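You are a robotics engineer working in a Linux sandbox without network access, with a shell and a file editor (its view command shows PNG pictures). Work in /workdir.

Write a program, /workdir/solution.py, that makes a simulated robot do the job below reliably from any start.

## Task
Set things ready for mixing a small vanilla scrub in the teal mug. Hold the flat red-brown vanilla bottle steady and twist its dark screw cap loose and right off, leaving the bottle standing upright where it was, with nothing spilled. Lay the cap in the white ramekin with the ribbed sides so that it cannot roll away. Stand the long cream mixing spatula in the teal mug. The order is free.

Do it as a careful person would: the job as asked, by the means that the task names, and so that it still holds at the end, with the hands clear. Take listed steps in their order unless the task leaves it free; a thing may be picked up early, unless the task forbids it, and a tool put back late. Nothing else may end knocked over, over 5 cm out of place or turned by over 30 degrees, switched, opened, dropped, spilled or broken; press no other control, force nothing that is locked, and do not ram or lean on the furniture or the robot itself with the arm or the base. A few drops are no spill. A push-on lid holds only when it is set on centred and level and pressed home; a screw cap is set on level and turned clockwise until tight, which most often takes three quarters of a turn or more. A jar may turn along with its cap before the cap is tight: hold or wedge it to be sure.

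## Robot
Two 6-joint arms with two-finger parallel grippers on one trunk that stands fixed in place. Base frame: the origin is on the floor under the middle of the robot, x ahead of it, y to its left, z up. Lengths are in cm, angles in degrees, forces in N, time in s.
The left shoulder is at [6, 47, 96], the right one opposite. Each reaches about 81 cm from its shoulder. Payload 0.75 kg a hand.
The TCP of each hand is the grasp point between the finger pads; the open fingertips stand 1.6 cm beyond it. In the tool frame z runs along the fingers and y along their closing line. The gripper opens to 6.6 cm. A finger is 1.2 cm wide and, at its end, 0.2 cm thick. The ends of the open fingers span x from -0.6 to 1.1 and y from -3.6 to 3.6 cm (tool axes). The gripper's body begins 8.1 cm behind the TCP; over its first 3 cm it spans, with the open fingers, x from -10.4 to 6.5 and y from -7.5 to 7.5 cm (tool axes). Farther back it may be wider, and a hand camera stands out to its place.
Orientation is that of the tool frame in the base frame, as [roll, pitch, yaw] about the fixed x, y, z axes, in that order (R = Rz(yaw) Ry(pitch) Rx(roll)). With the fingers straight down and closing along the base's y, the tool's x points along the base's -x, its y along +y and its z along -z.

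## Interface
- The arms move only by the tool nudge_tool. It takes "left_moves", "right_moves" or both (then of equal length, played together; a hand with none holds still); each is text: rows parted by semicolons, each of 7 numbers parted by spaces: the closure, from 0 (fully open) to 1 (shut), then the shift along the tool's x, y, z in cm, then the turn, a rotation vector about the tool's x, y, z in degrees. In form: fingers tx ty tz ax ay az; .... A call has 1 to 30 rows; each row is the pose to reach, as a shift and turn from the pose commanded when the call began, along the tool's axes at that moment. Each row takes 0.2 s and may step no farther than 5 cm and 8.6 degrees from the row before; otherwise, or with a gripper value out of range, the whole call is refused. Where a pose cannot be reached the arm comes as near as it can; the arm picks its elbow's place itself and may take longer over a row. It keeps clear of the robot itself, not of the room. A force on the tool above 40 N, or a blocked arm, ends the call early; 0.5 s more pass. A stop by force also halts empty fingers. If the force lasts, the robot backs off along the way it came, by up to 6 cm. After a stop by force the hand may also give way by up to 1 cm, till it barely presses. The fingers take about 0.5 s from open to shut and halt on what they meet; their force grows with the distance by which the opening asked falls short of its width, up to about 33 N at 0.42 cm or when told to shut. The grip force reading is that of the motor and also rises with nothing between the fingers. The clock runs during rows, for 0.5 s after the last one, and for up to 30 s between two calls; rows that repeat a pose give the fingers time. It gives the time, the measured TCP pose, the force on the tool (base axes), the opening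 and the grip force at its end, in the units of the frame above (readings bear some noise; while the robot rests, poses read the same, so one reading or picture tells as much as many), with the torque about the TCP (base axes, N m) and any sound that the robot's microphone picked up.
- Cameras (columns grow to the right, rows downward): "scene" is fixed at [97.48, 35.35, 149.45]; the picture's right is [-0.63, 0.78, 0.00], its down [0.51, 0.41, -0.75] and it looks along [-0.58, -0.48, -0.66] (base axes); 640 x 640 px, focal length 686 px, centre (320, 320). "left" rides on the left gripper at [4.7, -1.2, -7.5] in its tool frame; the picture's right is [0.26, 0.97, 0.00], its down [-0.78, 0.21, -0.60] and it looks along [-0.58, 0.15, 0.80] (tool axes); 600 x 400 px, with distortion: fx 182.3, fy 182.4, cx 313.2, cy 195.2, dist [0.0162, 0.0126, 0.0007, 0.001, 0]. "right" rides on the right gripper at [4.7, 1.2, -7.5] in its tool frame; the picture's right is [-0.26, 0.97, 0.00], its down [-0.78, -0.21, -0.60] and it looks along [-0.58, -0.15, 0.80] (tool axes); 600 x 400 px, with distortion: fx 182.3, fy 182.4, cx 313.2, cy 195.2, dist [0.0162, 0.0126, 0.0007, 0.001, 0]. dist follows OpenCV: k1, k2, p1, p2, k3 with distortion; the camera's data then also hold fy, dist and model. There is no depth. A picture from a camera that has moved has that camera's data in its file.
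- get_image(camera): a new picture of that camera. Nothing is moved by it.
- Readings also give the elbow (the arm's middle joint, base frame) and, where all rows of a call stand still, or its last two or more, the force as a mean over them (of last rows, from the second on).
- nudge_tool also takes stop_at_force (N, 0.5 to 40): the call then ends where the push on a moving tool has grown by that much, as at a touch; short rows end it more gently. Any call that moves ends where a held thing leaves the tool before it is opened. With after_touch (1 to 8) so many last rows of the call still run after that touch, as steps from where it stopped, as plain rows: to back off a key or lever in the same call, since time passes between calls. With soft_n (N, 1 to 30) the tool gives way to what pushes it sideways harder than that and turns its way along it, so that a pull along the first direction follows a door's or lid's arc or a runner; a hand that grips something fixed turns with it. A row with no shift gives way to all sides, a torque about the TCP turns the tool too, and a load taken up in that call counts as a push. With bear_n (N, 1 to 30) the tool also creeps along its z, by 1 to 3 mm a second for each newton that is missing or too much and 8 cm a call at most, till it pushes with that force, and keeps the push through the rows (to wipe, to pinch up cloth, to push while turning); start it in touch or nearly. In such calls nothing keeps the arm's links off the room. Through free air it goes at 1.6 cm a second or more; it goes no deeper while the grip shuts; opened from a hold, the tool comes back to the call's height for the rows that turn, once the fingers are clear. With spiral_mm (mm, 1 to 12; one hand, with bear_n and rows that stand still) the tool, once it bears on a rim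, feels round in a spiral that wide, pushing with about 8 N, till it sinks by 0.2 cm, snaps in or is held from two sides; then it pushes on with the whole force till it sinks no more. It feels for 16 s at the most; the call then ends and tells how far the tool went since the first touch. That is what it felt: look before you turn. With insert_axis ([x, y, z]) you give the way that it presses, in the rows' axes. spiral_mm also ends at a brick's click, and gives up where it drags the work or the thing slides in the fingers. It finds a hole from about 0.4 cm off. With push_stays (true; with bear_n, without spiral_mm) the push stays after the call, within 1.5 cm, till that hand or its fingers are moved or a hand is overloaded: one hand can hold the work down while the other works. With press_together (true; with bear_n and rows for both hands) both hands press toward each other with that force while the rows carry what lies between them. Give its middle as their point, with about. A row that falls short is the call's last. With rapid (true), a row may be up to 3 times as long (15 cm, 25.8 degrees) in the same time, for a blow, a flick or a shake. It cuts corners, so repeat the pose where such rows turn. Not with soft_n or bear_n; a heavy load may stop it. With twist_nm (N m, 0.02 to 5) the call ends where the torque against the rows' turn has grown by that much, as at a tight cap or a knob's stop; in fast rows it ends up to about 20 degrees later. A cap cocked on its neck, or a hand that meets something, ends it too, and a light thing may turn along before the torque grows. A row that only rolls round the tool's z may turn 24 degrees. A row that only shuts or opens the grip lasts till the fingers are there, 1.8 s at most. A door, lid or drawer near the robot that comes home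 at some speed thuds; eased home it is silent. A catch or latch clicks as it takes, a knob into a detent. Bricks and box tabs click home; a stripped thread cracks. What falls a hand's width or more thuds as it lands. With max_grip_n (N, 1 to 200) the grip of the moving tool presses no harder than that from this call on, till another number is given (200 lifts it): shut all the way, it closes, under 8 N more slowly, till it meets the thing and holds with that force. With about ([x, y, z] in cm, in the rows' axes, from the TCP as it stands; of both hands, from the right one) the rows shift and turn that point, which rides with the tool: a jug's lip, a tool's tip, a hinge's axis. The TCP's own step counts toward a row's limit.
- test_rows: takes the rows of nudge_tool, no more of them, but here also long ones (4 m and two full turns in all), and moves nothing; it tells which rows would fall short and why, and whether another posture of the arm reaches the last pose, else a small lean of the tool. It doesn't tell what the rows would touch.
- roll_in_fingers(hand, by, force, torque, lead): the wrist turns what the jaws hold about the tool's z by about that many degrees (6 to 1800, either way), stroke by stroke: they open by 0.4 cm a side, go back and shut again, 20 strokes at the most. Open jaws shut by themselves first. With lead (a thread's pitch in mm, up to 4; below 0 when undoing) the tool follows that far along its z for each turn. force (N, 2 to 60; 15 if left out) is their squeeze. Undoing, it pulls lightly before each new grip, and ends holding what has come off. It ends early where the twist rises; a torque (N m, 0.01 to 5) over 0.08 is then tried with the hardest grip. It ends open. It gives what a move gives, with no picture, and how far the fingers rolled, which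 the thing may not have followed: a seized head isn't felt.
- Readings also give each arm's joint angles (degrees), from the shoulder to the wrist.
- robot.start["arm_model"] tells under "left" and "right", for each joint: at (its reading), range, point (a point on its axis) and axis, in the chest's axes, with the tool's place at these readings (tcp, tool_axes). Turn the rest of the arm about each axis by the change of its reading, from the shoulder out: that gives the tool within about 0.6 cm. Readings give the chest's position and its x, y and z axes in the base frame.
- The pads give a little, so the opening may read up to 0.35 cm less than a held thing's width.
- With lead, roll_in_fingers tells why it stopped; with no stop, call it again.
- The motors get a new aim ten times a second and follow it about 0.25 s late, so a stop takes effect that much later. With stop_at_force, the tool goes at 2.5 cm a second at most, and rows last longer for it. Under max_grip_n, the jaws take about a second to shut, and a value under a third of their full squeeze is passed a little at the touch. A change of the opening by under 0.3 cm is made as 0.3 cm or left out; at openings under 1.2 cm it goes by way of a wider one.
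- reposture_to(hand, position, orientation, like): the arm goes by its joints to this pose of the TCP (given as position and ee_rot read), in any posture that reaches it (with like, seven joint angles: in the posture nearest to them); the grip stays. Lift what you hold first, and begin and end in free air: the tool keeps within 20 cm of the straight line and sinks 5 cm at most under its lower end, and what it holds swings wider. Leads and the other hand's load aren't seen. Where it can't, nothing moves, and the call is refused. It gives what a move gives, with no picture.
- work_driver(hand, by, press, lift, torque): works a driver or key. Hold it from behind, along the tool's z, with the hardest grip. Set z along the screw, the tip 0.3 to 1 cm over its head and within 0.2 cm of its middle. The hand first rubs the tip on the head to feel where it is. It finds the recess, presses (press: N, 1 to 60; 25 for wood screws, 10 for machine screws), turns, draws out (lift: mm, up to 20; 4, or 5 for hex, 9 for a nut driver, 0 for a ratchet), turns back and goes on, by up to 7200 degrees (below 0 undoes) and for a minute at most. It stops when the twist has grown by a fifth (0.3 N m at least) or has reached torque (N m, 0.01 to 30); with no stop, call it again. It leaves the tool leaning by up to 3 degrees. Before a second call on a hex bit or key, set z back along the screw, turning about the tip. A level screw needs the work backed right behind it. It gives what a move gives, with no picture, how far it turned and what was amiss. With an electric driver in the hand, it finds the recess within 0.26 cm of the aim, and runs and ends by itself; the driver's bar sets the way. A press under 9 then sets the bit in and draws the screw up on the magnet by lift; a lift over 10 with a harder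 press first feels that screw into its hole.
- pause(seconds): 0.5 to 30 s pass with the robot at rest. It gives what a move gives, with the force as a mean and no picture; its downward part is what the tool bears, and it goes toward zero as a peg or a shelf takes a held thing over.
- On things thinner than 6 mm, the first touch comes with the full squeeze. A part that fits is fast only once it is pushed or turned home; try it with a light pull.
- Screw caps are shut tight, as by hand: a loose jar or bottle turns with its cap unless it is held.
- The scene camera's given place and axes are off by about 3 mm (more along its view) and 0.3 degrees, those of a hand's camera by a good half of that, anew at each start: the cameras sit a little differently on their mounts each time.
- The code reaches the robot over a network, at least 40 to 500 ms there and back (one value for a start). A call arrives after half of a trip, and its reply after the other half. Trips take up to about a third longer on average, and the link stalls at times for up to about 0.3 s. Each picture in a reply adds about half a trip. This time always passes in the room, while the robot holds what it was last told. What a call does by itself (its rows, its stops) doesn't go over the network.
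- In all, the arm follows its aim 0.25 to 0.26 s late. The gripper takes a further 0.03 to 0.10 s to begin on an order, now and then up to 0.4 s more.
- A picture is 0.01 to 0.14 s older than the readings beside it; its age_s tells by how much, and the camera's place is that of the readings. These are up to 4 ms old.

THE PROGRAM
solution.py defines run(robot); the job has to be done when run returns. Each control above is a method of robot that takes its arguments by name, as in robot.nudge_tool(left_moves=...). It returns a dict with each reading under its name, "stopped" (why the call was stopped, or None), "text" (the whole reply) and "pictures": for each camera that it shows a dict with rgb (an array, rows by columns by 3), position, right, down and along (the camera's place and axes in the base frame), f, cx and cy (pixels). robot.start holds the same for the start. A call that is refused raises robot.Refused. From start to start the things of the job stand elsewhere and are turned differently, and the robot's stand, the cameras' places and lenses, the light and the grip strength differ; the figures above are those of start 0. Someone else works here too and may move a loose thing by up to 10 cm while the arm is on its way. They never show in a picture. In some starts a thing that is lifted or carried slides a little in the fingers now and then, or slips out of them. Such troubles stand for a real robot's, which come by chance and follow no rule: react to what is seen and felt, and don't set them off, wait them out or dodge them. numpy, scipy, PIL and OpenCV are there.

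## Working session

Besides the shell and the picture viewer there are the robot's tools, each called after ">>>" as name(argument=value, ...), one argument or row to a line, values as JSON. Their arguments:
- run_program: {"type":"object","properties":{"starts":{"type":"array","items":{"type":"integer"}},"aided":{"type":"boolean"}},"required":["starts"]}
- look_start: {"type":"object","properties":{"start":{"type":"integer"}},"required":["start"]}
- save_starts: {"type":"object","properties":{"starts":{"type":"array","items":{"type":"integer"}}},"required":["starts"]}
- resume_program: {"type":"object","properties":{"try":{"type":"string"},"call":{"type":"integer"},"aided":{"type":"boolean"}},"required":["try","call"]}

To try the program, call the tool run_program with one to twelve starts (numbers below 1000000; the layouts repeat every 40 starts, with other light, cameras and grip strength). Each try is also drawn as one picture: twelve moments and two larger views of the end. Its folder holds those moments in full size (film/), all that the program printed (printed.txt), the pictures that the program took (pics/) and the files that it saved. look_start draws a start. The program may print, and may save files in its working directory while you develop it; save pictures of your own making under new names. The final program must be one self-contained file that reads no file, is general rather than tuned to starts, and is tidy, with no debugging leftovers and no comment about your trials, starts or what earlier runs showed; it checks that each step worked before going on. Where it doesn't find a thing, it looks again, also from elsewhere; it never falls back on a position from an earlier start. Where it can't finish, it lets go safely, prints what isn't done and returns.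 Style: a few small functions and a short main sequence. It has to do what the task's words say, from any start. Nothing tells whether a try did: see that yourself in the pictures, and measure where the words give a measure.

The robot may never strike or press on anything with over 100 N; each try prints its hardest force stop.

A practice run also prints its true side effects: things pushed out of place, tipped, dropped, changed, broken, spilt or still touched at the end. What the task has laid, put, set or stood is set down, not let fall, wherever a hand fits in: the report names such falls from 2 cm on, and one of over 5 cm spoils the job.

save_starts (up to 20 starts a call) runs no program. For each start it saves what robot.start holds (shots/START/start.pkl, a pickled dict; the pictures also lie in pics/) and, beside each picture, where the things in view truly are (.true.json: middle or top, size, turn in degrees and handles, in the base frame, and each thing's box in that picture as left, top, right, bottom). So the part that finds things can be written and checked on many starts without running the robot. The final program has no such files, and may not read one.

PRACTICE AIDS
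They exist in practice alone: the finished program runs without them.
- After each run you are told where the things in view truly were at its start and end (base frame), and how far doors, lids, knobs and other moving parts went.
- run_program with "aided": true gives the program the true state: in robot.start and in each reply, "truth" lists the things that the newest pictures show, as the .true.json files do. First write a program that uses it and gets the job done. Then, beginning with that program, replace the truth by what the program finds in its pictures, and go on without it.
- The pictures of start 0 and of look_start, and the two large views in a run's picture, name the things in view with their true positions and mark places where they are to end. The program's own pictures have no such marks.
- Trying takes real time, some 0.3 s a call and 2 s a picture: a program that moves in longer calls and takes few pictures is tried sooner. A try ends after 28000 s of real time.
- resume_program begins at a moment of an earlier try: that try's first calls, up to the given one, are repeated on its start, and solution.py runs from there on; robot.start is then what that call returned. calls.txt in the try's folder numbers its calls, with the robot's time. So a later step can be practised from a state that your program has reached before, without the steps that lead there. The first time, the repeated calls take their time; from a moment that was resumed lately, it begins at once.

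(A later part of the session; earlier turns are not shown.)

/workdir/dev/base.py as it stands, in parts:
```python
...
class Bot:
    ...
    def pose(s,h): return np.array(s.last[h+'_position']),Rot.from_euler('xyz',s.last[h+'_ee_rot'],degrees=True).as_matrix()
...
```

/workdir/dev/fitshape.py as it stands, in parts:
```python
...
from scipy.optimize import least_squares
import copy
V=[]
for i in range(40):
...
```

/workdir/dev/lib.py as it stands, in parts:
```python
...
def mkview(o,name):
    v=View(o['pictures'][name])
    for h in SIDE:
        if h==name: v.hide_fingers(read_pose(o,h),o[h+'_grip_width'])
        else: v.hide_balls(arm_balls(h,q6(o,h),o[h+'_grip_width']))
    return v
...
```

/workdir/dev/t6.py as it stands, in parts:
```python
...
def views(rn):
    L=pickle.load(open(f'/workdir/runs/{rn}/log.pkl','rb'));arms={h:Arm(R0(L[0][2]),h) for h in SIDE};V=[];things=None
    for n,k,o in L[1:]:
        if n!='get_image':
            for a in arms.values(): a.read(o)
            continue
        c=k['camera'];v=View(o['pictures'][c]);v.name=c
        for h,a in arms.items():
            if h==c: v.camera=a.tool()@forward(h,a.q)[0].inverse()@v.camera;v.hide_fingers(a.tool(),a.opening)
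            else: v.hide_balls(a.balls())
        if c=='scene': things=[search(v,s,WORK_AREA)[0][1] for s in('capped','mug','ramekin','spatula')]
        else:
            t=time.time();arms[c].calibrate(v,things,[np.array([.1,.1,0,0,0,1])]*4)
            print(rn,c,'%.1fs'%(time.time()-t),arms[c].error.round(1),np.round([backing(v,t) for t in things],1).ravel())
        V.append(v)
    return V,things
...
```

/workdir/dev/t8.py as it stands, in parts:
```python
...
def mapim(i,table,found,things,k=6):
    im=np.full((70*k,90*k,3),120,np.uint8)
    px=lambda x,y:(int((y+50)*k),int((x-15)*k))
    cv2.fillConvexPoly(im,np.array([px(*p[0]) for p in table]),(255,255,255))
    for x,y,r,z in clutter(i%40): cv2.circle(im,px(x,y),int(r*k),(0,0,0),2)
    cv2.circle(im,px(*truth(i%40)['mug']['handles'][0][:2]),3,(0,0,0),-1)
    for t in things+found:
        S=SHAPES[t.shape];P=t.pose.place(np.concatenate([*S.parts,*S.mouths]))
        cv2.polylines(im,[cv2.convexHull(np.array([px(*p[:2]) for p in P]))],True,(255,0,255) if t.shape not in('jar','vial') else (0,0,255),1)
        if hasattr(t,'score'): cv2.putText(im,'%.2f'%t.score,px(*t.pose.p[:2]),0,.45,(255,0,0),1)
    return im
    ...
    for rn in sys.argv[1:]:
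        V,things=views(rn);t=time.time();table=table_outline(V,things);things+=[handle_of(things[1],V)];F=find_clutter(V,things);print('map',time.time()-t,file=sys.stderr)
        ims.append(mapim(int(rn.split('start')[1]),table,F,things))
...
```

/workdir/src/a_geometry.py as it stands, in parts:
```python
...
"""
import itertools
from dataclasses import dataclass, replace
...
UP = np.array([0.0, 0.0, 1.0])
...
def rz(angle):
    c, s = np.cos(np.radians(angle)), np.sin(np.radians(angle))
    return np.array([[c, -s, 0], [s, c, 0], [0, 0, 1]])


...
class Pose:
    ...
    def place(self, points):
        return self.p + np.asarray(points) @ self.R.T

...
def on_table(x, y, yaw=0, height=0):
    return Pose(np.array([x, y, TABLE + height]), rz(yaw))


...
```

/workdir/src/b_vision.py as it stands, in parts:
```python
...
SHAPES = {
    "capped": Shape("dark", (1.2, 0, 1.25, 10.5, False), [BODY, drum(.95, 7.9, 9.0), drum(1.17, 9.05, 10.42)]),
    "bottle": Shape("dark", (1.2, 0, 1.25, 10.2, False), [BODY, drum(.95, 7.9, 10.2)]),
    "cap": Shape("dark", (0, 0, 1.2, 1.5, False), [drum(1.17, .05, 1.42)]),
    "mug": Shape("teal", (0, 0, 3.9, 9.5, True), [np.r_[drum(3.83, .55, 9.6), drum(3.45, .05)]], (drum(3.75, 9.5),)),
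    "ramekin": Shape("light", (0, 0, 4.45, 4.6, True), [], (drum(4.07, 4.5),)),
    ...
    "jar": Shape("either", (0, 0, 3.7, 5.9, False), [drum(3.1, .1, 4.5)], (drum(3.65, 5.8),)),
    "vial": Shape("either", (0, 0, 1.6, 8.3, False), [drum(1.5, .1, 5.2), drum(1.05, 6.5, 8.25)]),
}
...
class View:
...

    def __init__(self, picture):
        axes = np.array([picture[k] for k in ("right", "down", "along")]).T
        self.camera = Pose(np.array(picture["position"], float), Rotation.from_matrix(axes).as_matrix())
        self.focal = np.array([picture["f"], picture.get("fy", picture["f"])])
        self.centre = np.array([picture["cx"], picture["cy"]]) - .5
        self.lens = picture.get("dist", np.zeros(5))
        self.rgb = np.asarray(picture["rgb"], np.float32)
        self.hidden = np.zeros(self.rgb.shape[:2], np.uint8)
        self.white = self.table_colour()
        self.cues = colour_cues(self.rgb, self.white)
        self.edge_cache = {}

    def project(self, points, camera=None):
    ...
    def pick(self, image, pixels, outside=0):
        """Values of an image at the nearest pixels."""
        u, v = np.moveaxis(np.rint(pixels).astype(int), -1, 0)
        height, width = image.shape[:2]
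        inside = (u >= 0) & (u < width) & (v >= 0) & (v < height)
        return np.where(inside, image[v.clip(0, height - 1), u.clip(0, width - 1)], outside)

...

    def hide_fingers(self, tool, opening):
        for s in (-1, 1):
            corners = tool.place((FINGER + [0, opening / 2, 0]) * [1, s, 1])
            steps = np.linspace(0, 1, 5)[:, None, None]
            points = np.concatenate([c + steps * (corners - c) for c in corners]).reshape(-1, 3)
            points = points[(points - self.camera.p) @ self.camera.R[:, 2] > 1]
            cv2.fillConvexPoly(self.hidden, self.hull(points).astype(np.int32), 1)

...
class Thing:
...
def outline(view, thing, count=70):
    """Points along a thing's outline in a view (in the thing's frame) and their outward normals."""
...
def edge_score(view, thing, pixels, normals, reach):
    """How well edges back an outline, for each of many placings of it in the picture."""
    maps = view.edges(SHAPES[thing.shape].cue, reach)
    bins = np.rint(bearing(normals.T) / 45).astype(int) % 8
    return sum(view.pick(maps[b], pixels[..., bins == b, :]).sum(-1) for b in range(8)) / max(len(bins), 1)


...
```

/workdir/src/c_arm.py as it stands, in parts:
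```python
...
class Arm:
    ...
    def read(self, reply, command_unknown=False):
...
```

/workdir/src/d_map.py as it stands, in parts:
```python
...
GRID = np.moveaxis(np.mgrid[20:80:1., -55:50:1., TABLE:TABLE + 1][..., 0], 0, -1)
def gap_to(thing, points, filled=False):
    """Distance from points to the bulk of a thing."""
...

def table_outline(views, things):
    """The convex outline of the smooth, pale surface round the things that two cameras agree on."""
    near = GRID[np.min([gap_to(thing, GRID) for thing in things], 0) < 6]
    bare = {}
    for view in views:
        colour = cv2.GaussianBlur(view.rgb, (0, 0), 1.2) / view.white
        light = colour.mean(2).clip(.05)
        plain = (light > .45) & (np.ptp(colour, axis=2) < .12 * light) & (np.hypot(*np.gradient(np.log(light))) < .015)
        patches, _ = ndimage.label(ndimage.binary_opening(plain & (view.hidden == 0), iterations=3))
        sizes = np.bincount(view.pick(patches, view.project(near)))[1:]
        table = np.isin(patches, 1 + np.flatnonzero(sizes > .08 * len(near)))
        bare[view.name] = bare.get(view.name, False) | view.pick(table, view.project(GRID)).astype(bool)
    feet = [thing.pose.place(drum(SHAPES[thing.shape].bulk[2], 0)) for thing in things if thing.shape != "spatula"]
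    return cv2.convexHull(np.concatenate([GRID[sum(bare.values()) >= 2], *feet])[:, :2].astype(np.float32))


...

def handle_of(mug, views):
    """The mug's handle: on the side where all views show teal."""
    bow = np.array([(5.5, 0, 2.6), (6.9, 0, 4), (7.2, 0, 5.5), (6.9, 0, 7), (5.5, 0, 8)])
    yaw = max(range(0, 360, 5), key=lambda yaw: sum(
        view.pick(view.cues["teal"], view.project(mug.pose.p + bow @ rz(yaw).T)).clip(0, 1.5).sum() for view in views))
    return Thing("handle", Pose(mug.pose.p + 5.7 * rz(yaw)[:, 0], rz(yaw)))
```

View /workdir/dev/z.png

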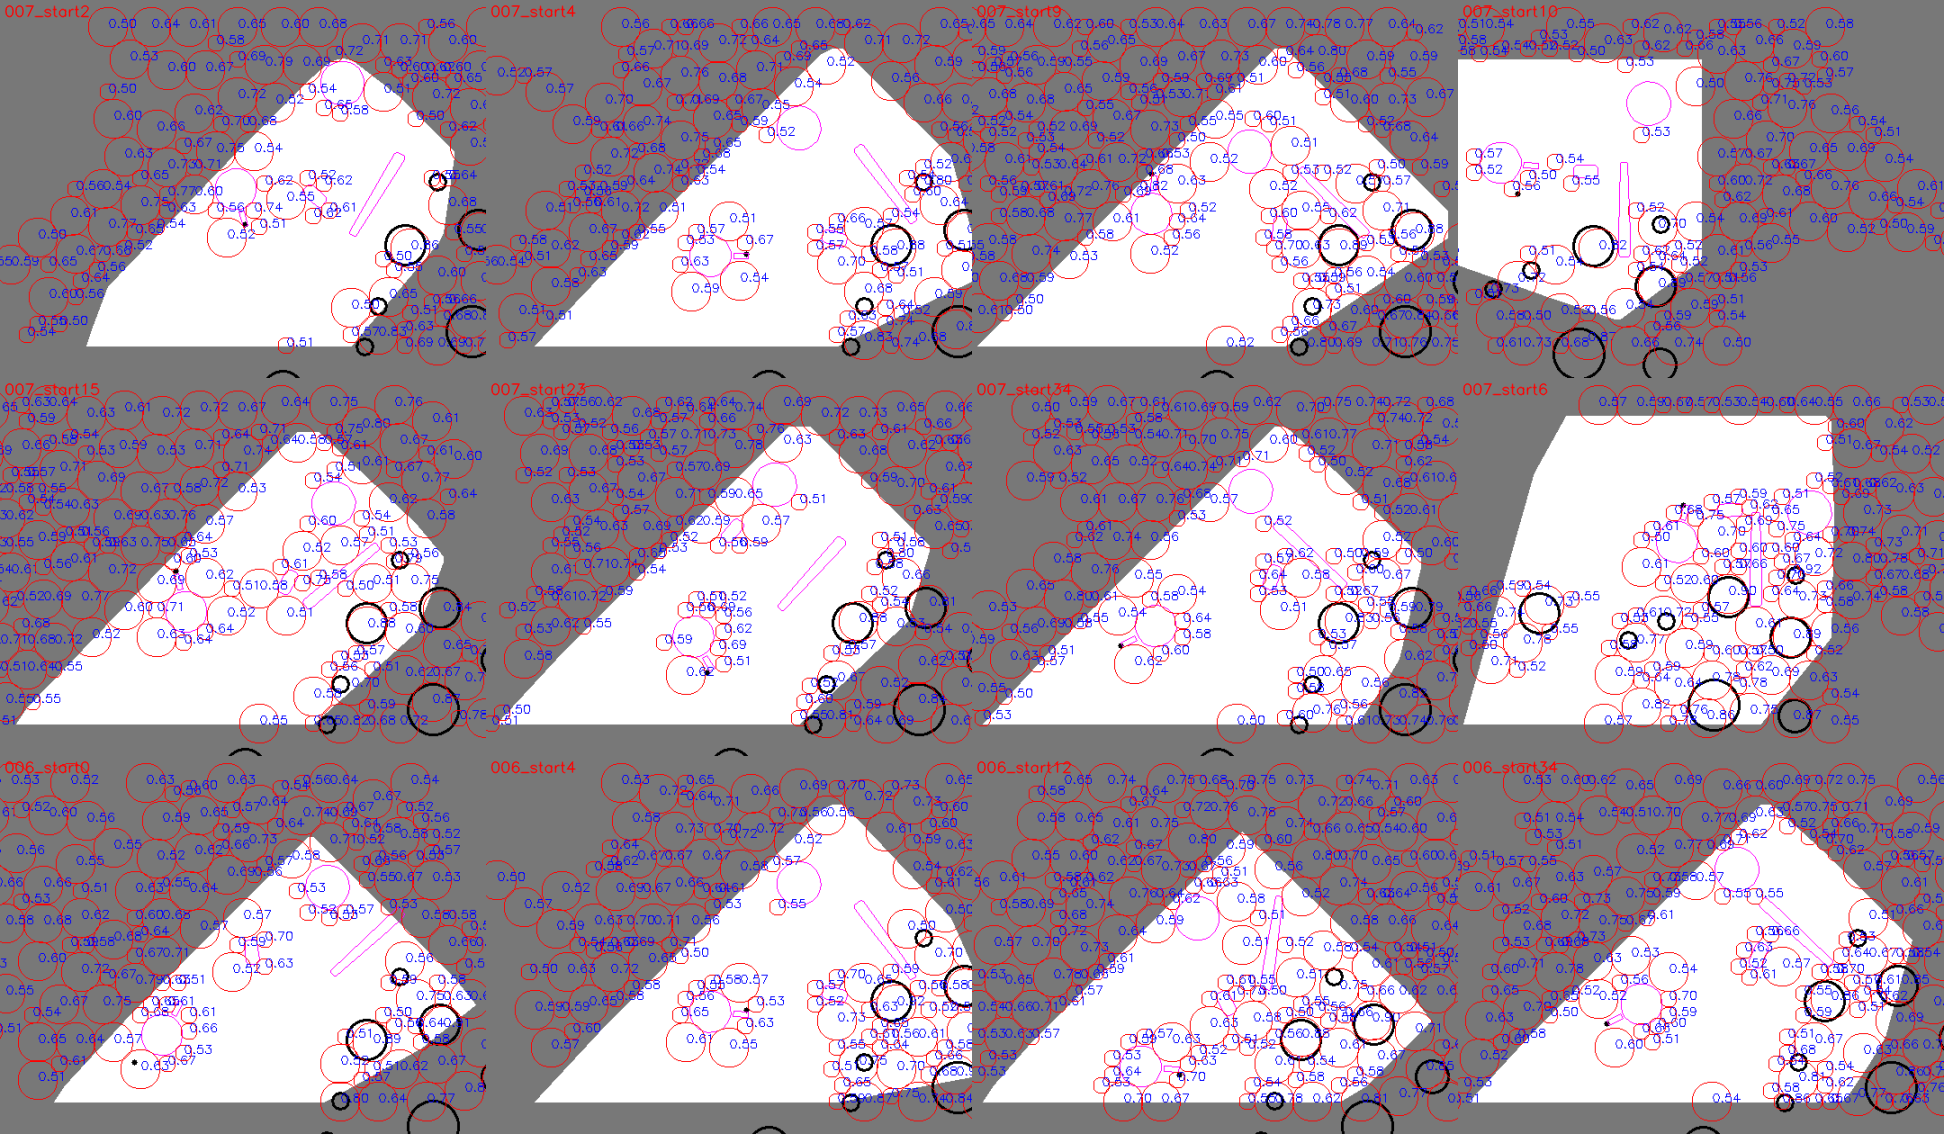

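```bash
cd /workdir; sed -i 's/"vial": Shape("either"/"vial": Shape("dark"/' src/b_vision.py
python - <<'E'
s=open('/workdir/src/b_vision.py').read()
s=s.replace('''    def __init__(self, picture):
''','''    def __init__(self, name, picture):
        self.name = name
''')
s=s.replace('''    def hide_fingers(self''','''    def without(self, things):
        """The same view with some things hidden."""
        view = copy.copy(self)
        view.hidden, view.edge_cache = np.zeros_like(self.hidden), {}
        for thing in things:
            corners = np.concatenate([*SHAPES[thing.shape].parts, *SHAPES[thing.shape].mouths])
            points = thing.pose.place(np.r_[corners, corners * [1, 1, 0]])
            if ((points - self.camera.p) @ self.camera.R[:, 2]).min() > 1:
                cv2.fillConvexPoly(view.hidden, self.hull(points).astype(np.int32), 1)
        view.hidden = cv2.dilate(view.hidden, np.ones((9, 9))) | self.hidden
        return view

    def hide_fingers(self''')
open('/workdir/src/b_vision.py','w').write(s)
s=open('/workdir/src/a_geometry.py').read()
s=s.replace("import itertools","import copy\nimport itertools")
open('/workdir/src/a_geometry.py','w').write(s)
s=open('/workdir/src/d_map.py').read()
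a=s.index('def table_outline');b=s.index('def handle_of')
s=s[:a]+'''def table_votes(views, things):
    """For each cell of the grid, how many cameras see it on the smooth, pale surface round the things."""
    near = GRID[np.min([gap_to(thing, GRID) for thing in things], 0) < 6]
    bare = {}
    for view in views:
        colour = cv2.GaussianBlur(view.rgb, (0, 0), 1.2) / view.white
        light = colour.mean(2).clip(.05)
        plain = (light > .45) & (np.ptp(colour, axis=2) < .12 * light) & (np.hypot(*np.gradient(np.log(light))) < .015)
        patches, _ = ndimage.label(ndimage.binary_opening(plain & (view.hidden == 0), iterations=3))
        sizes = np.bincount(view.pick(patches, view.project(near)))[1:]
        table = np.isin(patches, 1 + np.flatnonzero(sizes > .08 * len(near)))
        bare[view.name] = bare.get(view.name, False) | (view.pick(table, view.project(GRID)) > 0)
    return sum(bare.values())


def depth_inside(cells):
    """For each cell of the grid, how far it lies inside the convex hull of some cells."""
    hull = np.zeros(cells.shape, np.uint8)
    cv2.fillConvexPoly(hull, cv2.convexHull(np.argwhere(cells)[:, ::-1]), 1)
    return ndimage.distance_transform_edt(hull)


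def likeness(views, shape, cells):
    """For some cells of the grid, how well all views back a round shape that stands there."""
    backed, seen = np.zeros((2, *cells.shape))
    for view, (i, j) in itertools.product(views, np.unique(np.argwhere(cells) // 5 * 5, axis=0)):
        block = np.s_[i:i + 5, j:j + 5]
        thing = Thing(shape, on_table(*GRID[i + 2, j + 2, :2]))
        if view.pick(view.rgb[..., 0], view.project(thing.pose.p + 3 * UP), -1) >= 0:
            points, normals = outline(view, thing, 40)
            pixels = view.project(points + GRID[block][..., None, :])
            backed[block] += edge_score(view, thing, pixels, normals, 3)
            seen[block] += (view.pick(view.hidden, pixels, 1) == 0).mean(-1)
    return cells * backed / (seen + .5)


def find_clutter(views, things, cells):
    """The jars and small bottles that stand about."""
    views, found = [view.without(things) for view in views], []
    for shape, least in (("jar", .6), ("vial", .3)):
        scores = likeness(views, shape, cells)
        for cell in sorted(map(tuple, np.argwhere(scores > least)), key=lambda cell: -scores[cell]):
            if all(gap_to(thing, GRID[cell], True) > SHAPES[shape].bulk[2] for thing in things + found):
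                found.append(Thing(shape, on_table(*GRID[cell][:2])))
                found[-1].score = scores[cell]
    return found


'''+s[b:]
open('/workdir/src/d_map.py','w').write(s)
s=open('/workdir/dev/t8.py').read()
s=s.replace("cv2.fillConvexPoly(im,np.array([px(*p[0]) for p in table]),(255,255,255))","""for n,c in((1,190),(2,255)): cv2.fillConvexPoly(im,cv2.convexHull(np.array([px(*p[:2]) for p in GRID[table>=n]])),(c,c,c))""")
s=s.replace("table_outline(V,things)","table_votes(V,things)").replace("find_clutter(V,things)","find_clutter(V,things,depth_inside(table>0)>0)")
open('/workdir/dev/t8.py','w').write(s)
E
cd dev; sed -i "s/v=View(o\['pictures'\]\[c\]);v.name=c/v=View(c,o['pictures'][c])/" t6.py; sed -i "s/View(o\['pictures'\]\[name\])/View(name,o['pictures'][name])/" lib.py
python t8.py 007_start{2,4,9,10,15,23,34,6} 006_start{0,4,12,34} 2>&1 > t8.txt | tail -2
```

```text
map 2.0545713901519775
map 2.029207944869995
```

View /workdir/dev/z.png

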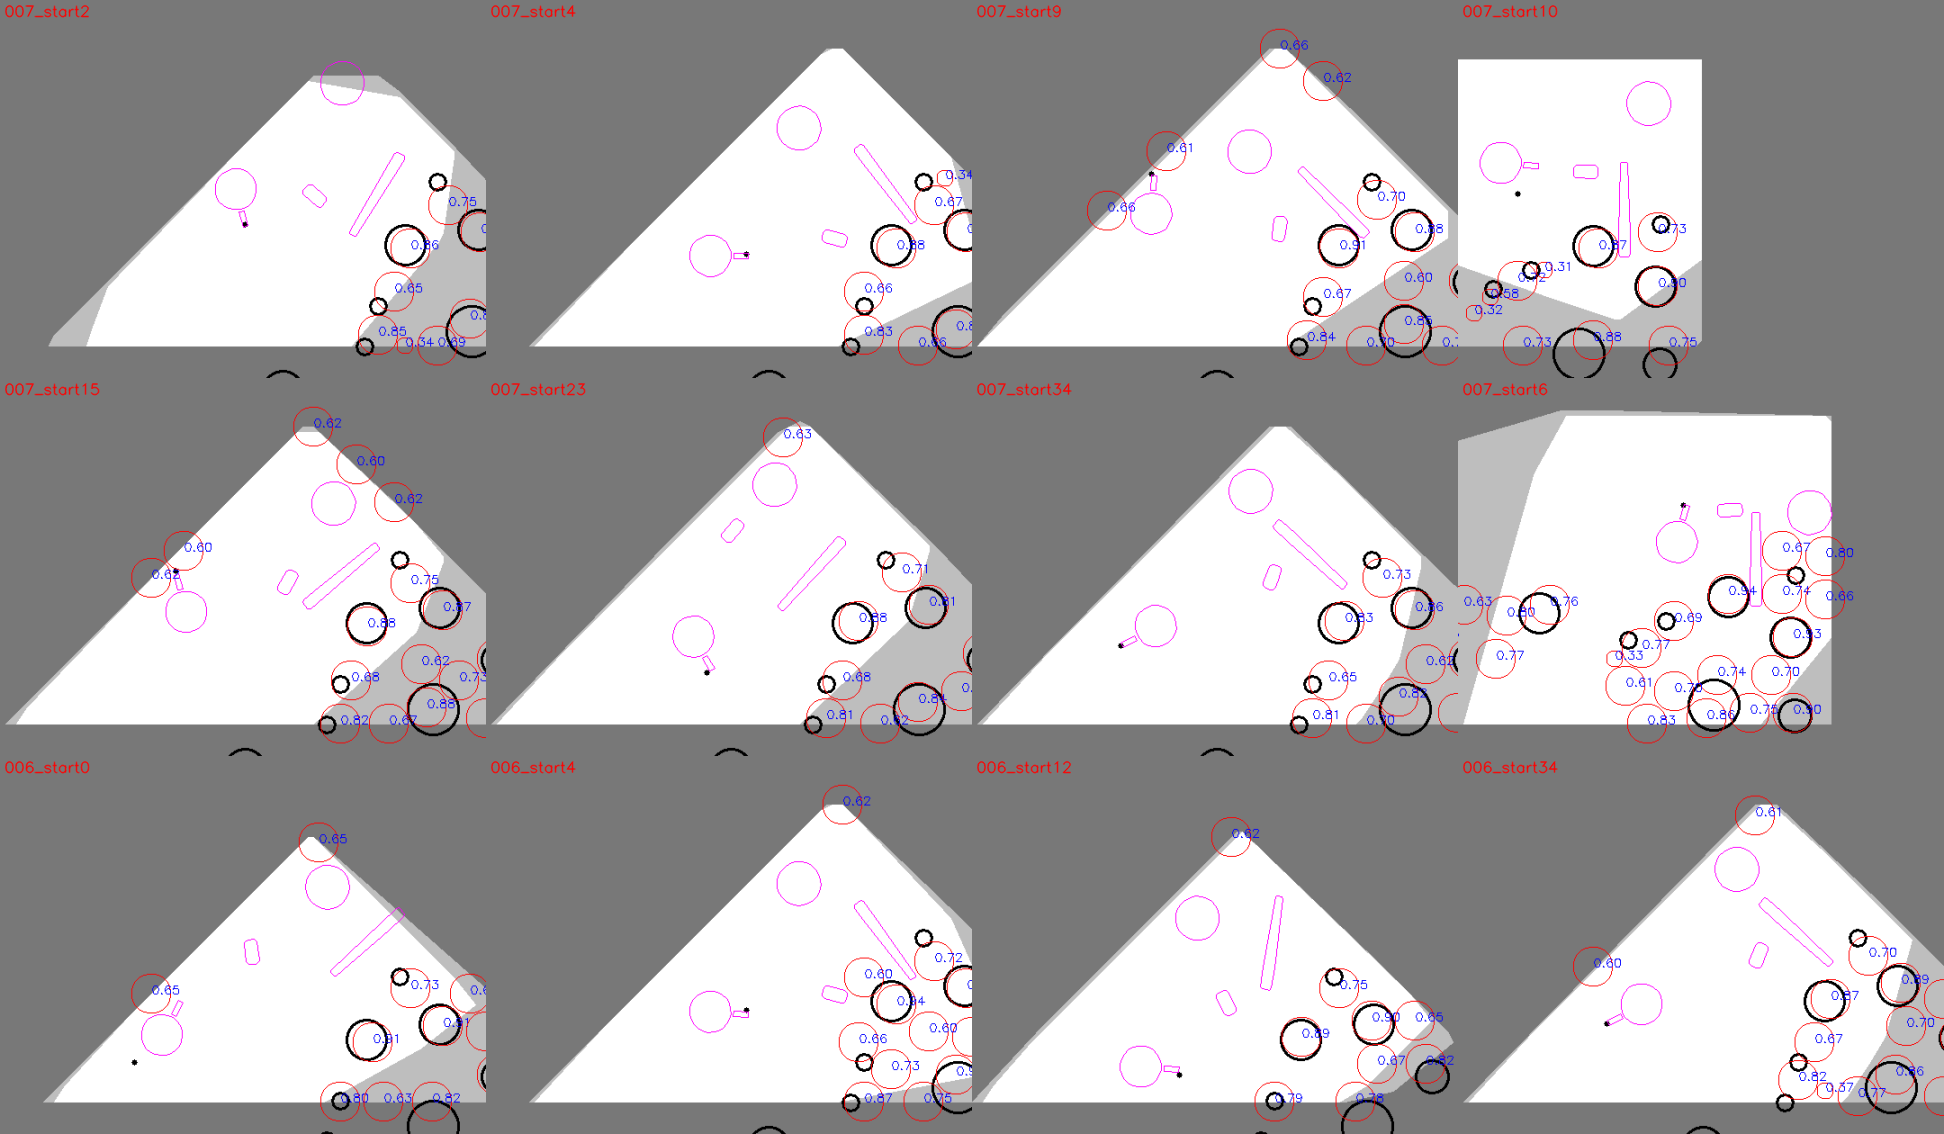

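```bash
cd /workdir; python - <<'E'
s=open('/workdir/src/d_map.py').read()
a=s.index('def find_clutter')
s=s[:a]+'''def find_clutter(views, things, cells):
    """The small bottles and jars that stand about."""
    found = []
    for shape, least in (("vial", .35), ("jar", .65)):
        scores = likeness([view.without(things + found) for view in views], shape, cells)
        for cell in sorted(map(tuple, np.argwhere(scores > least)), key=lambda cell: -scores[cell]):
            if all(gap_to(thing, GRID[cell], True) > SHAPES[shape].bulk[2] for thing in things + found):
                found.append(Thing(shape, on_table(*GRID[cell][:2])))
                found[-1].score = scores[cell]
    return found


def handle_of(mug, views):
    """The mug's handle: on the side where the views show teal beside the mug."""
    bow = np.array([(5.5, 0, 2.6), (6.9, 0, 4), (7.2, 0, 5.5), (6.9, 0, 7), (5.5, 0, 8)])
    yaws = np.arange(0, 360, 5)
    bows, scores = mug.pose.p + np.array([bow @ rz(yaw).T for yaw in yaws]), 0
    for view in views:
        teal = (view.cues["teal"].clip(0, 1.5) - .6) * (view.without([mug]).hidden == 0)
        scores = scores + view.pick(teal, view.project(bows)).sum(1)
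    turn = rz(yaws[scores.argmax()])
    return Thing("handle", Pose(mug.pose.p + 5.7 * turn[:, 0], turn))
'''
open('/workdir/src/d_map.py','w').write(s)
E
cd dev; python t8.py 007_start{2,4,9,10,15,23,34,6} 006_start{0,4,12,34} 2>&1 > t8.txt | tail -2
```

```text
map 1.7725038528442383
map 1.9172909259796143
```

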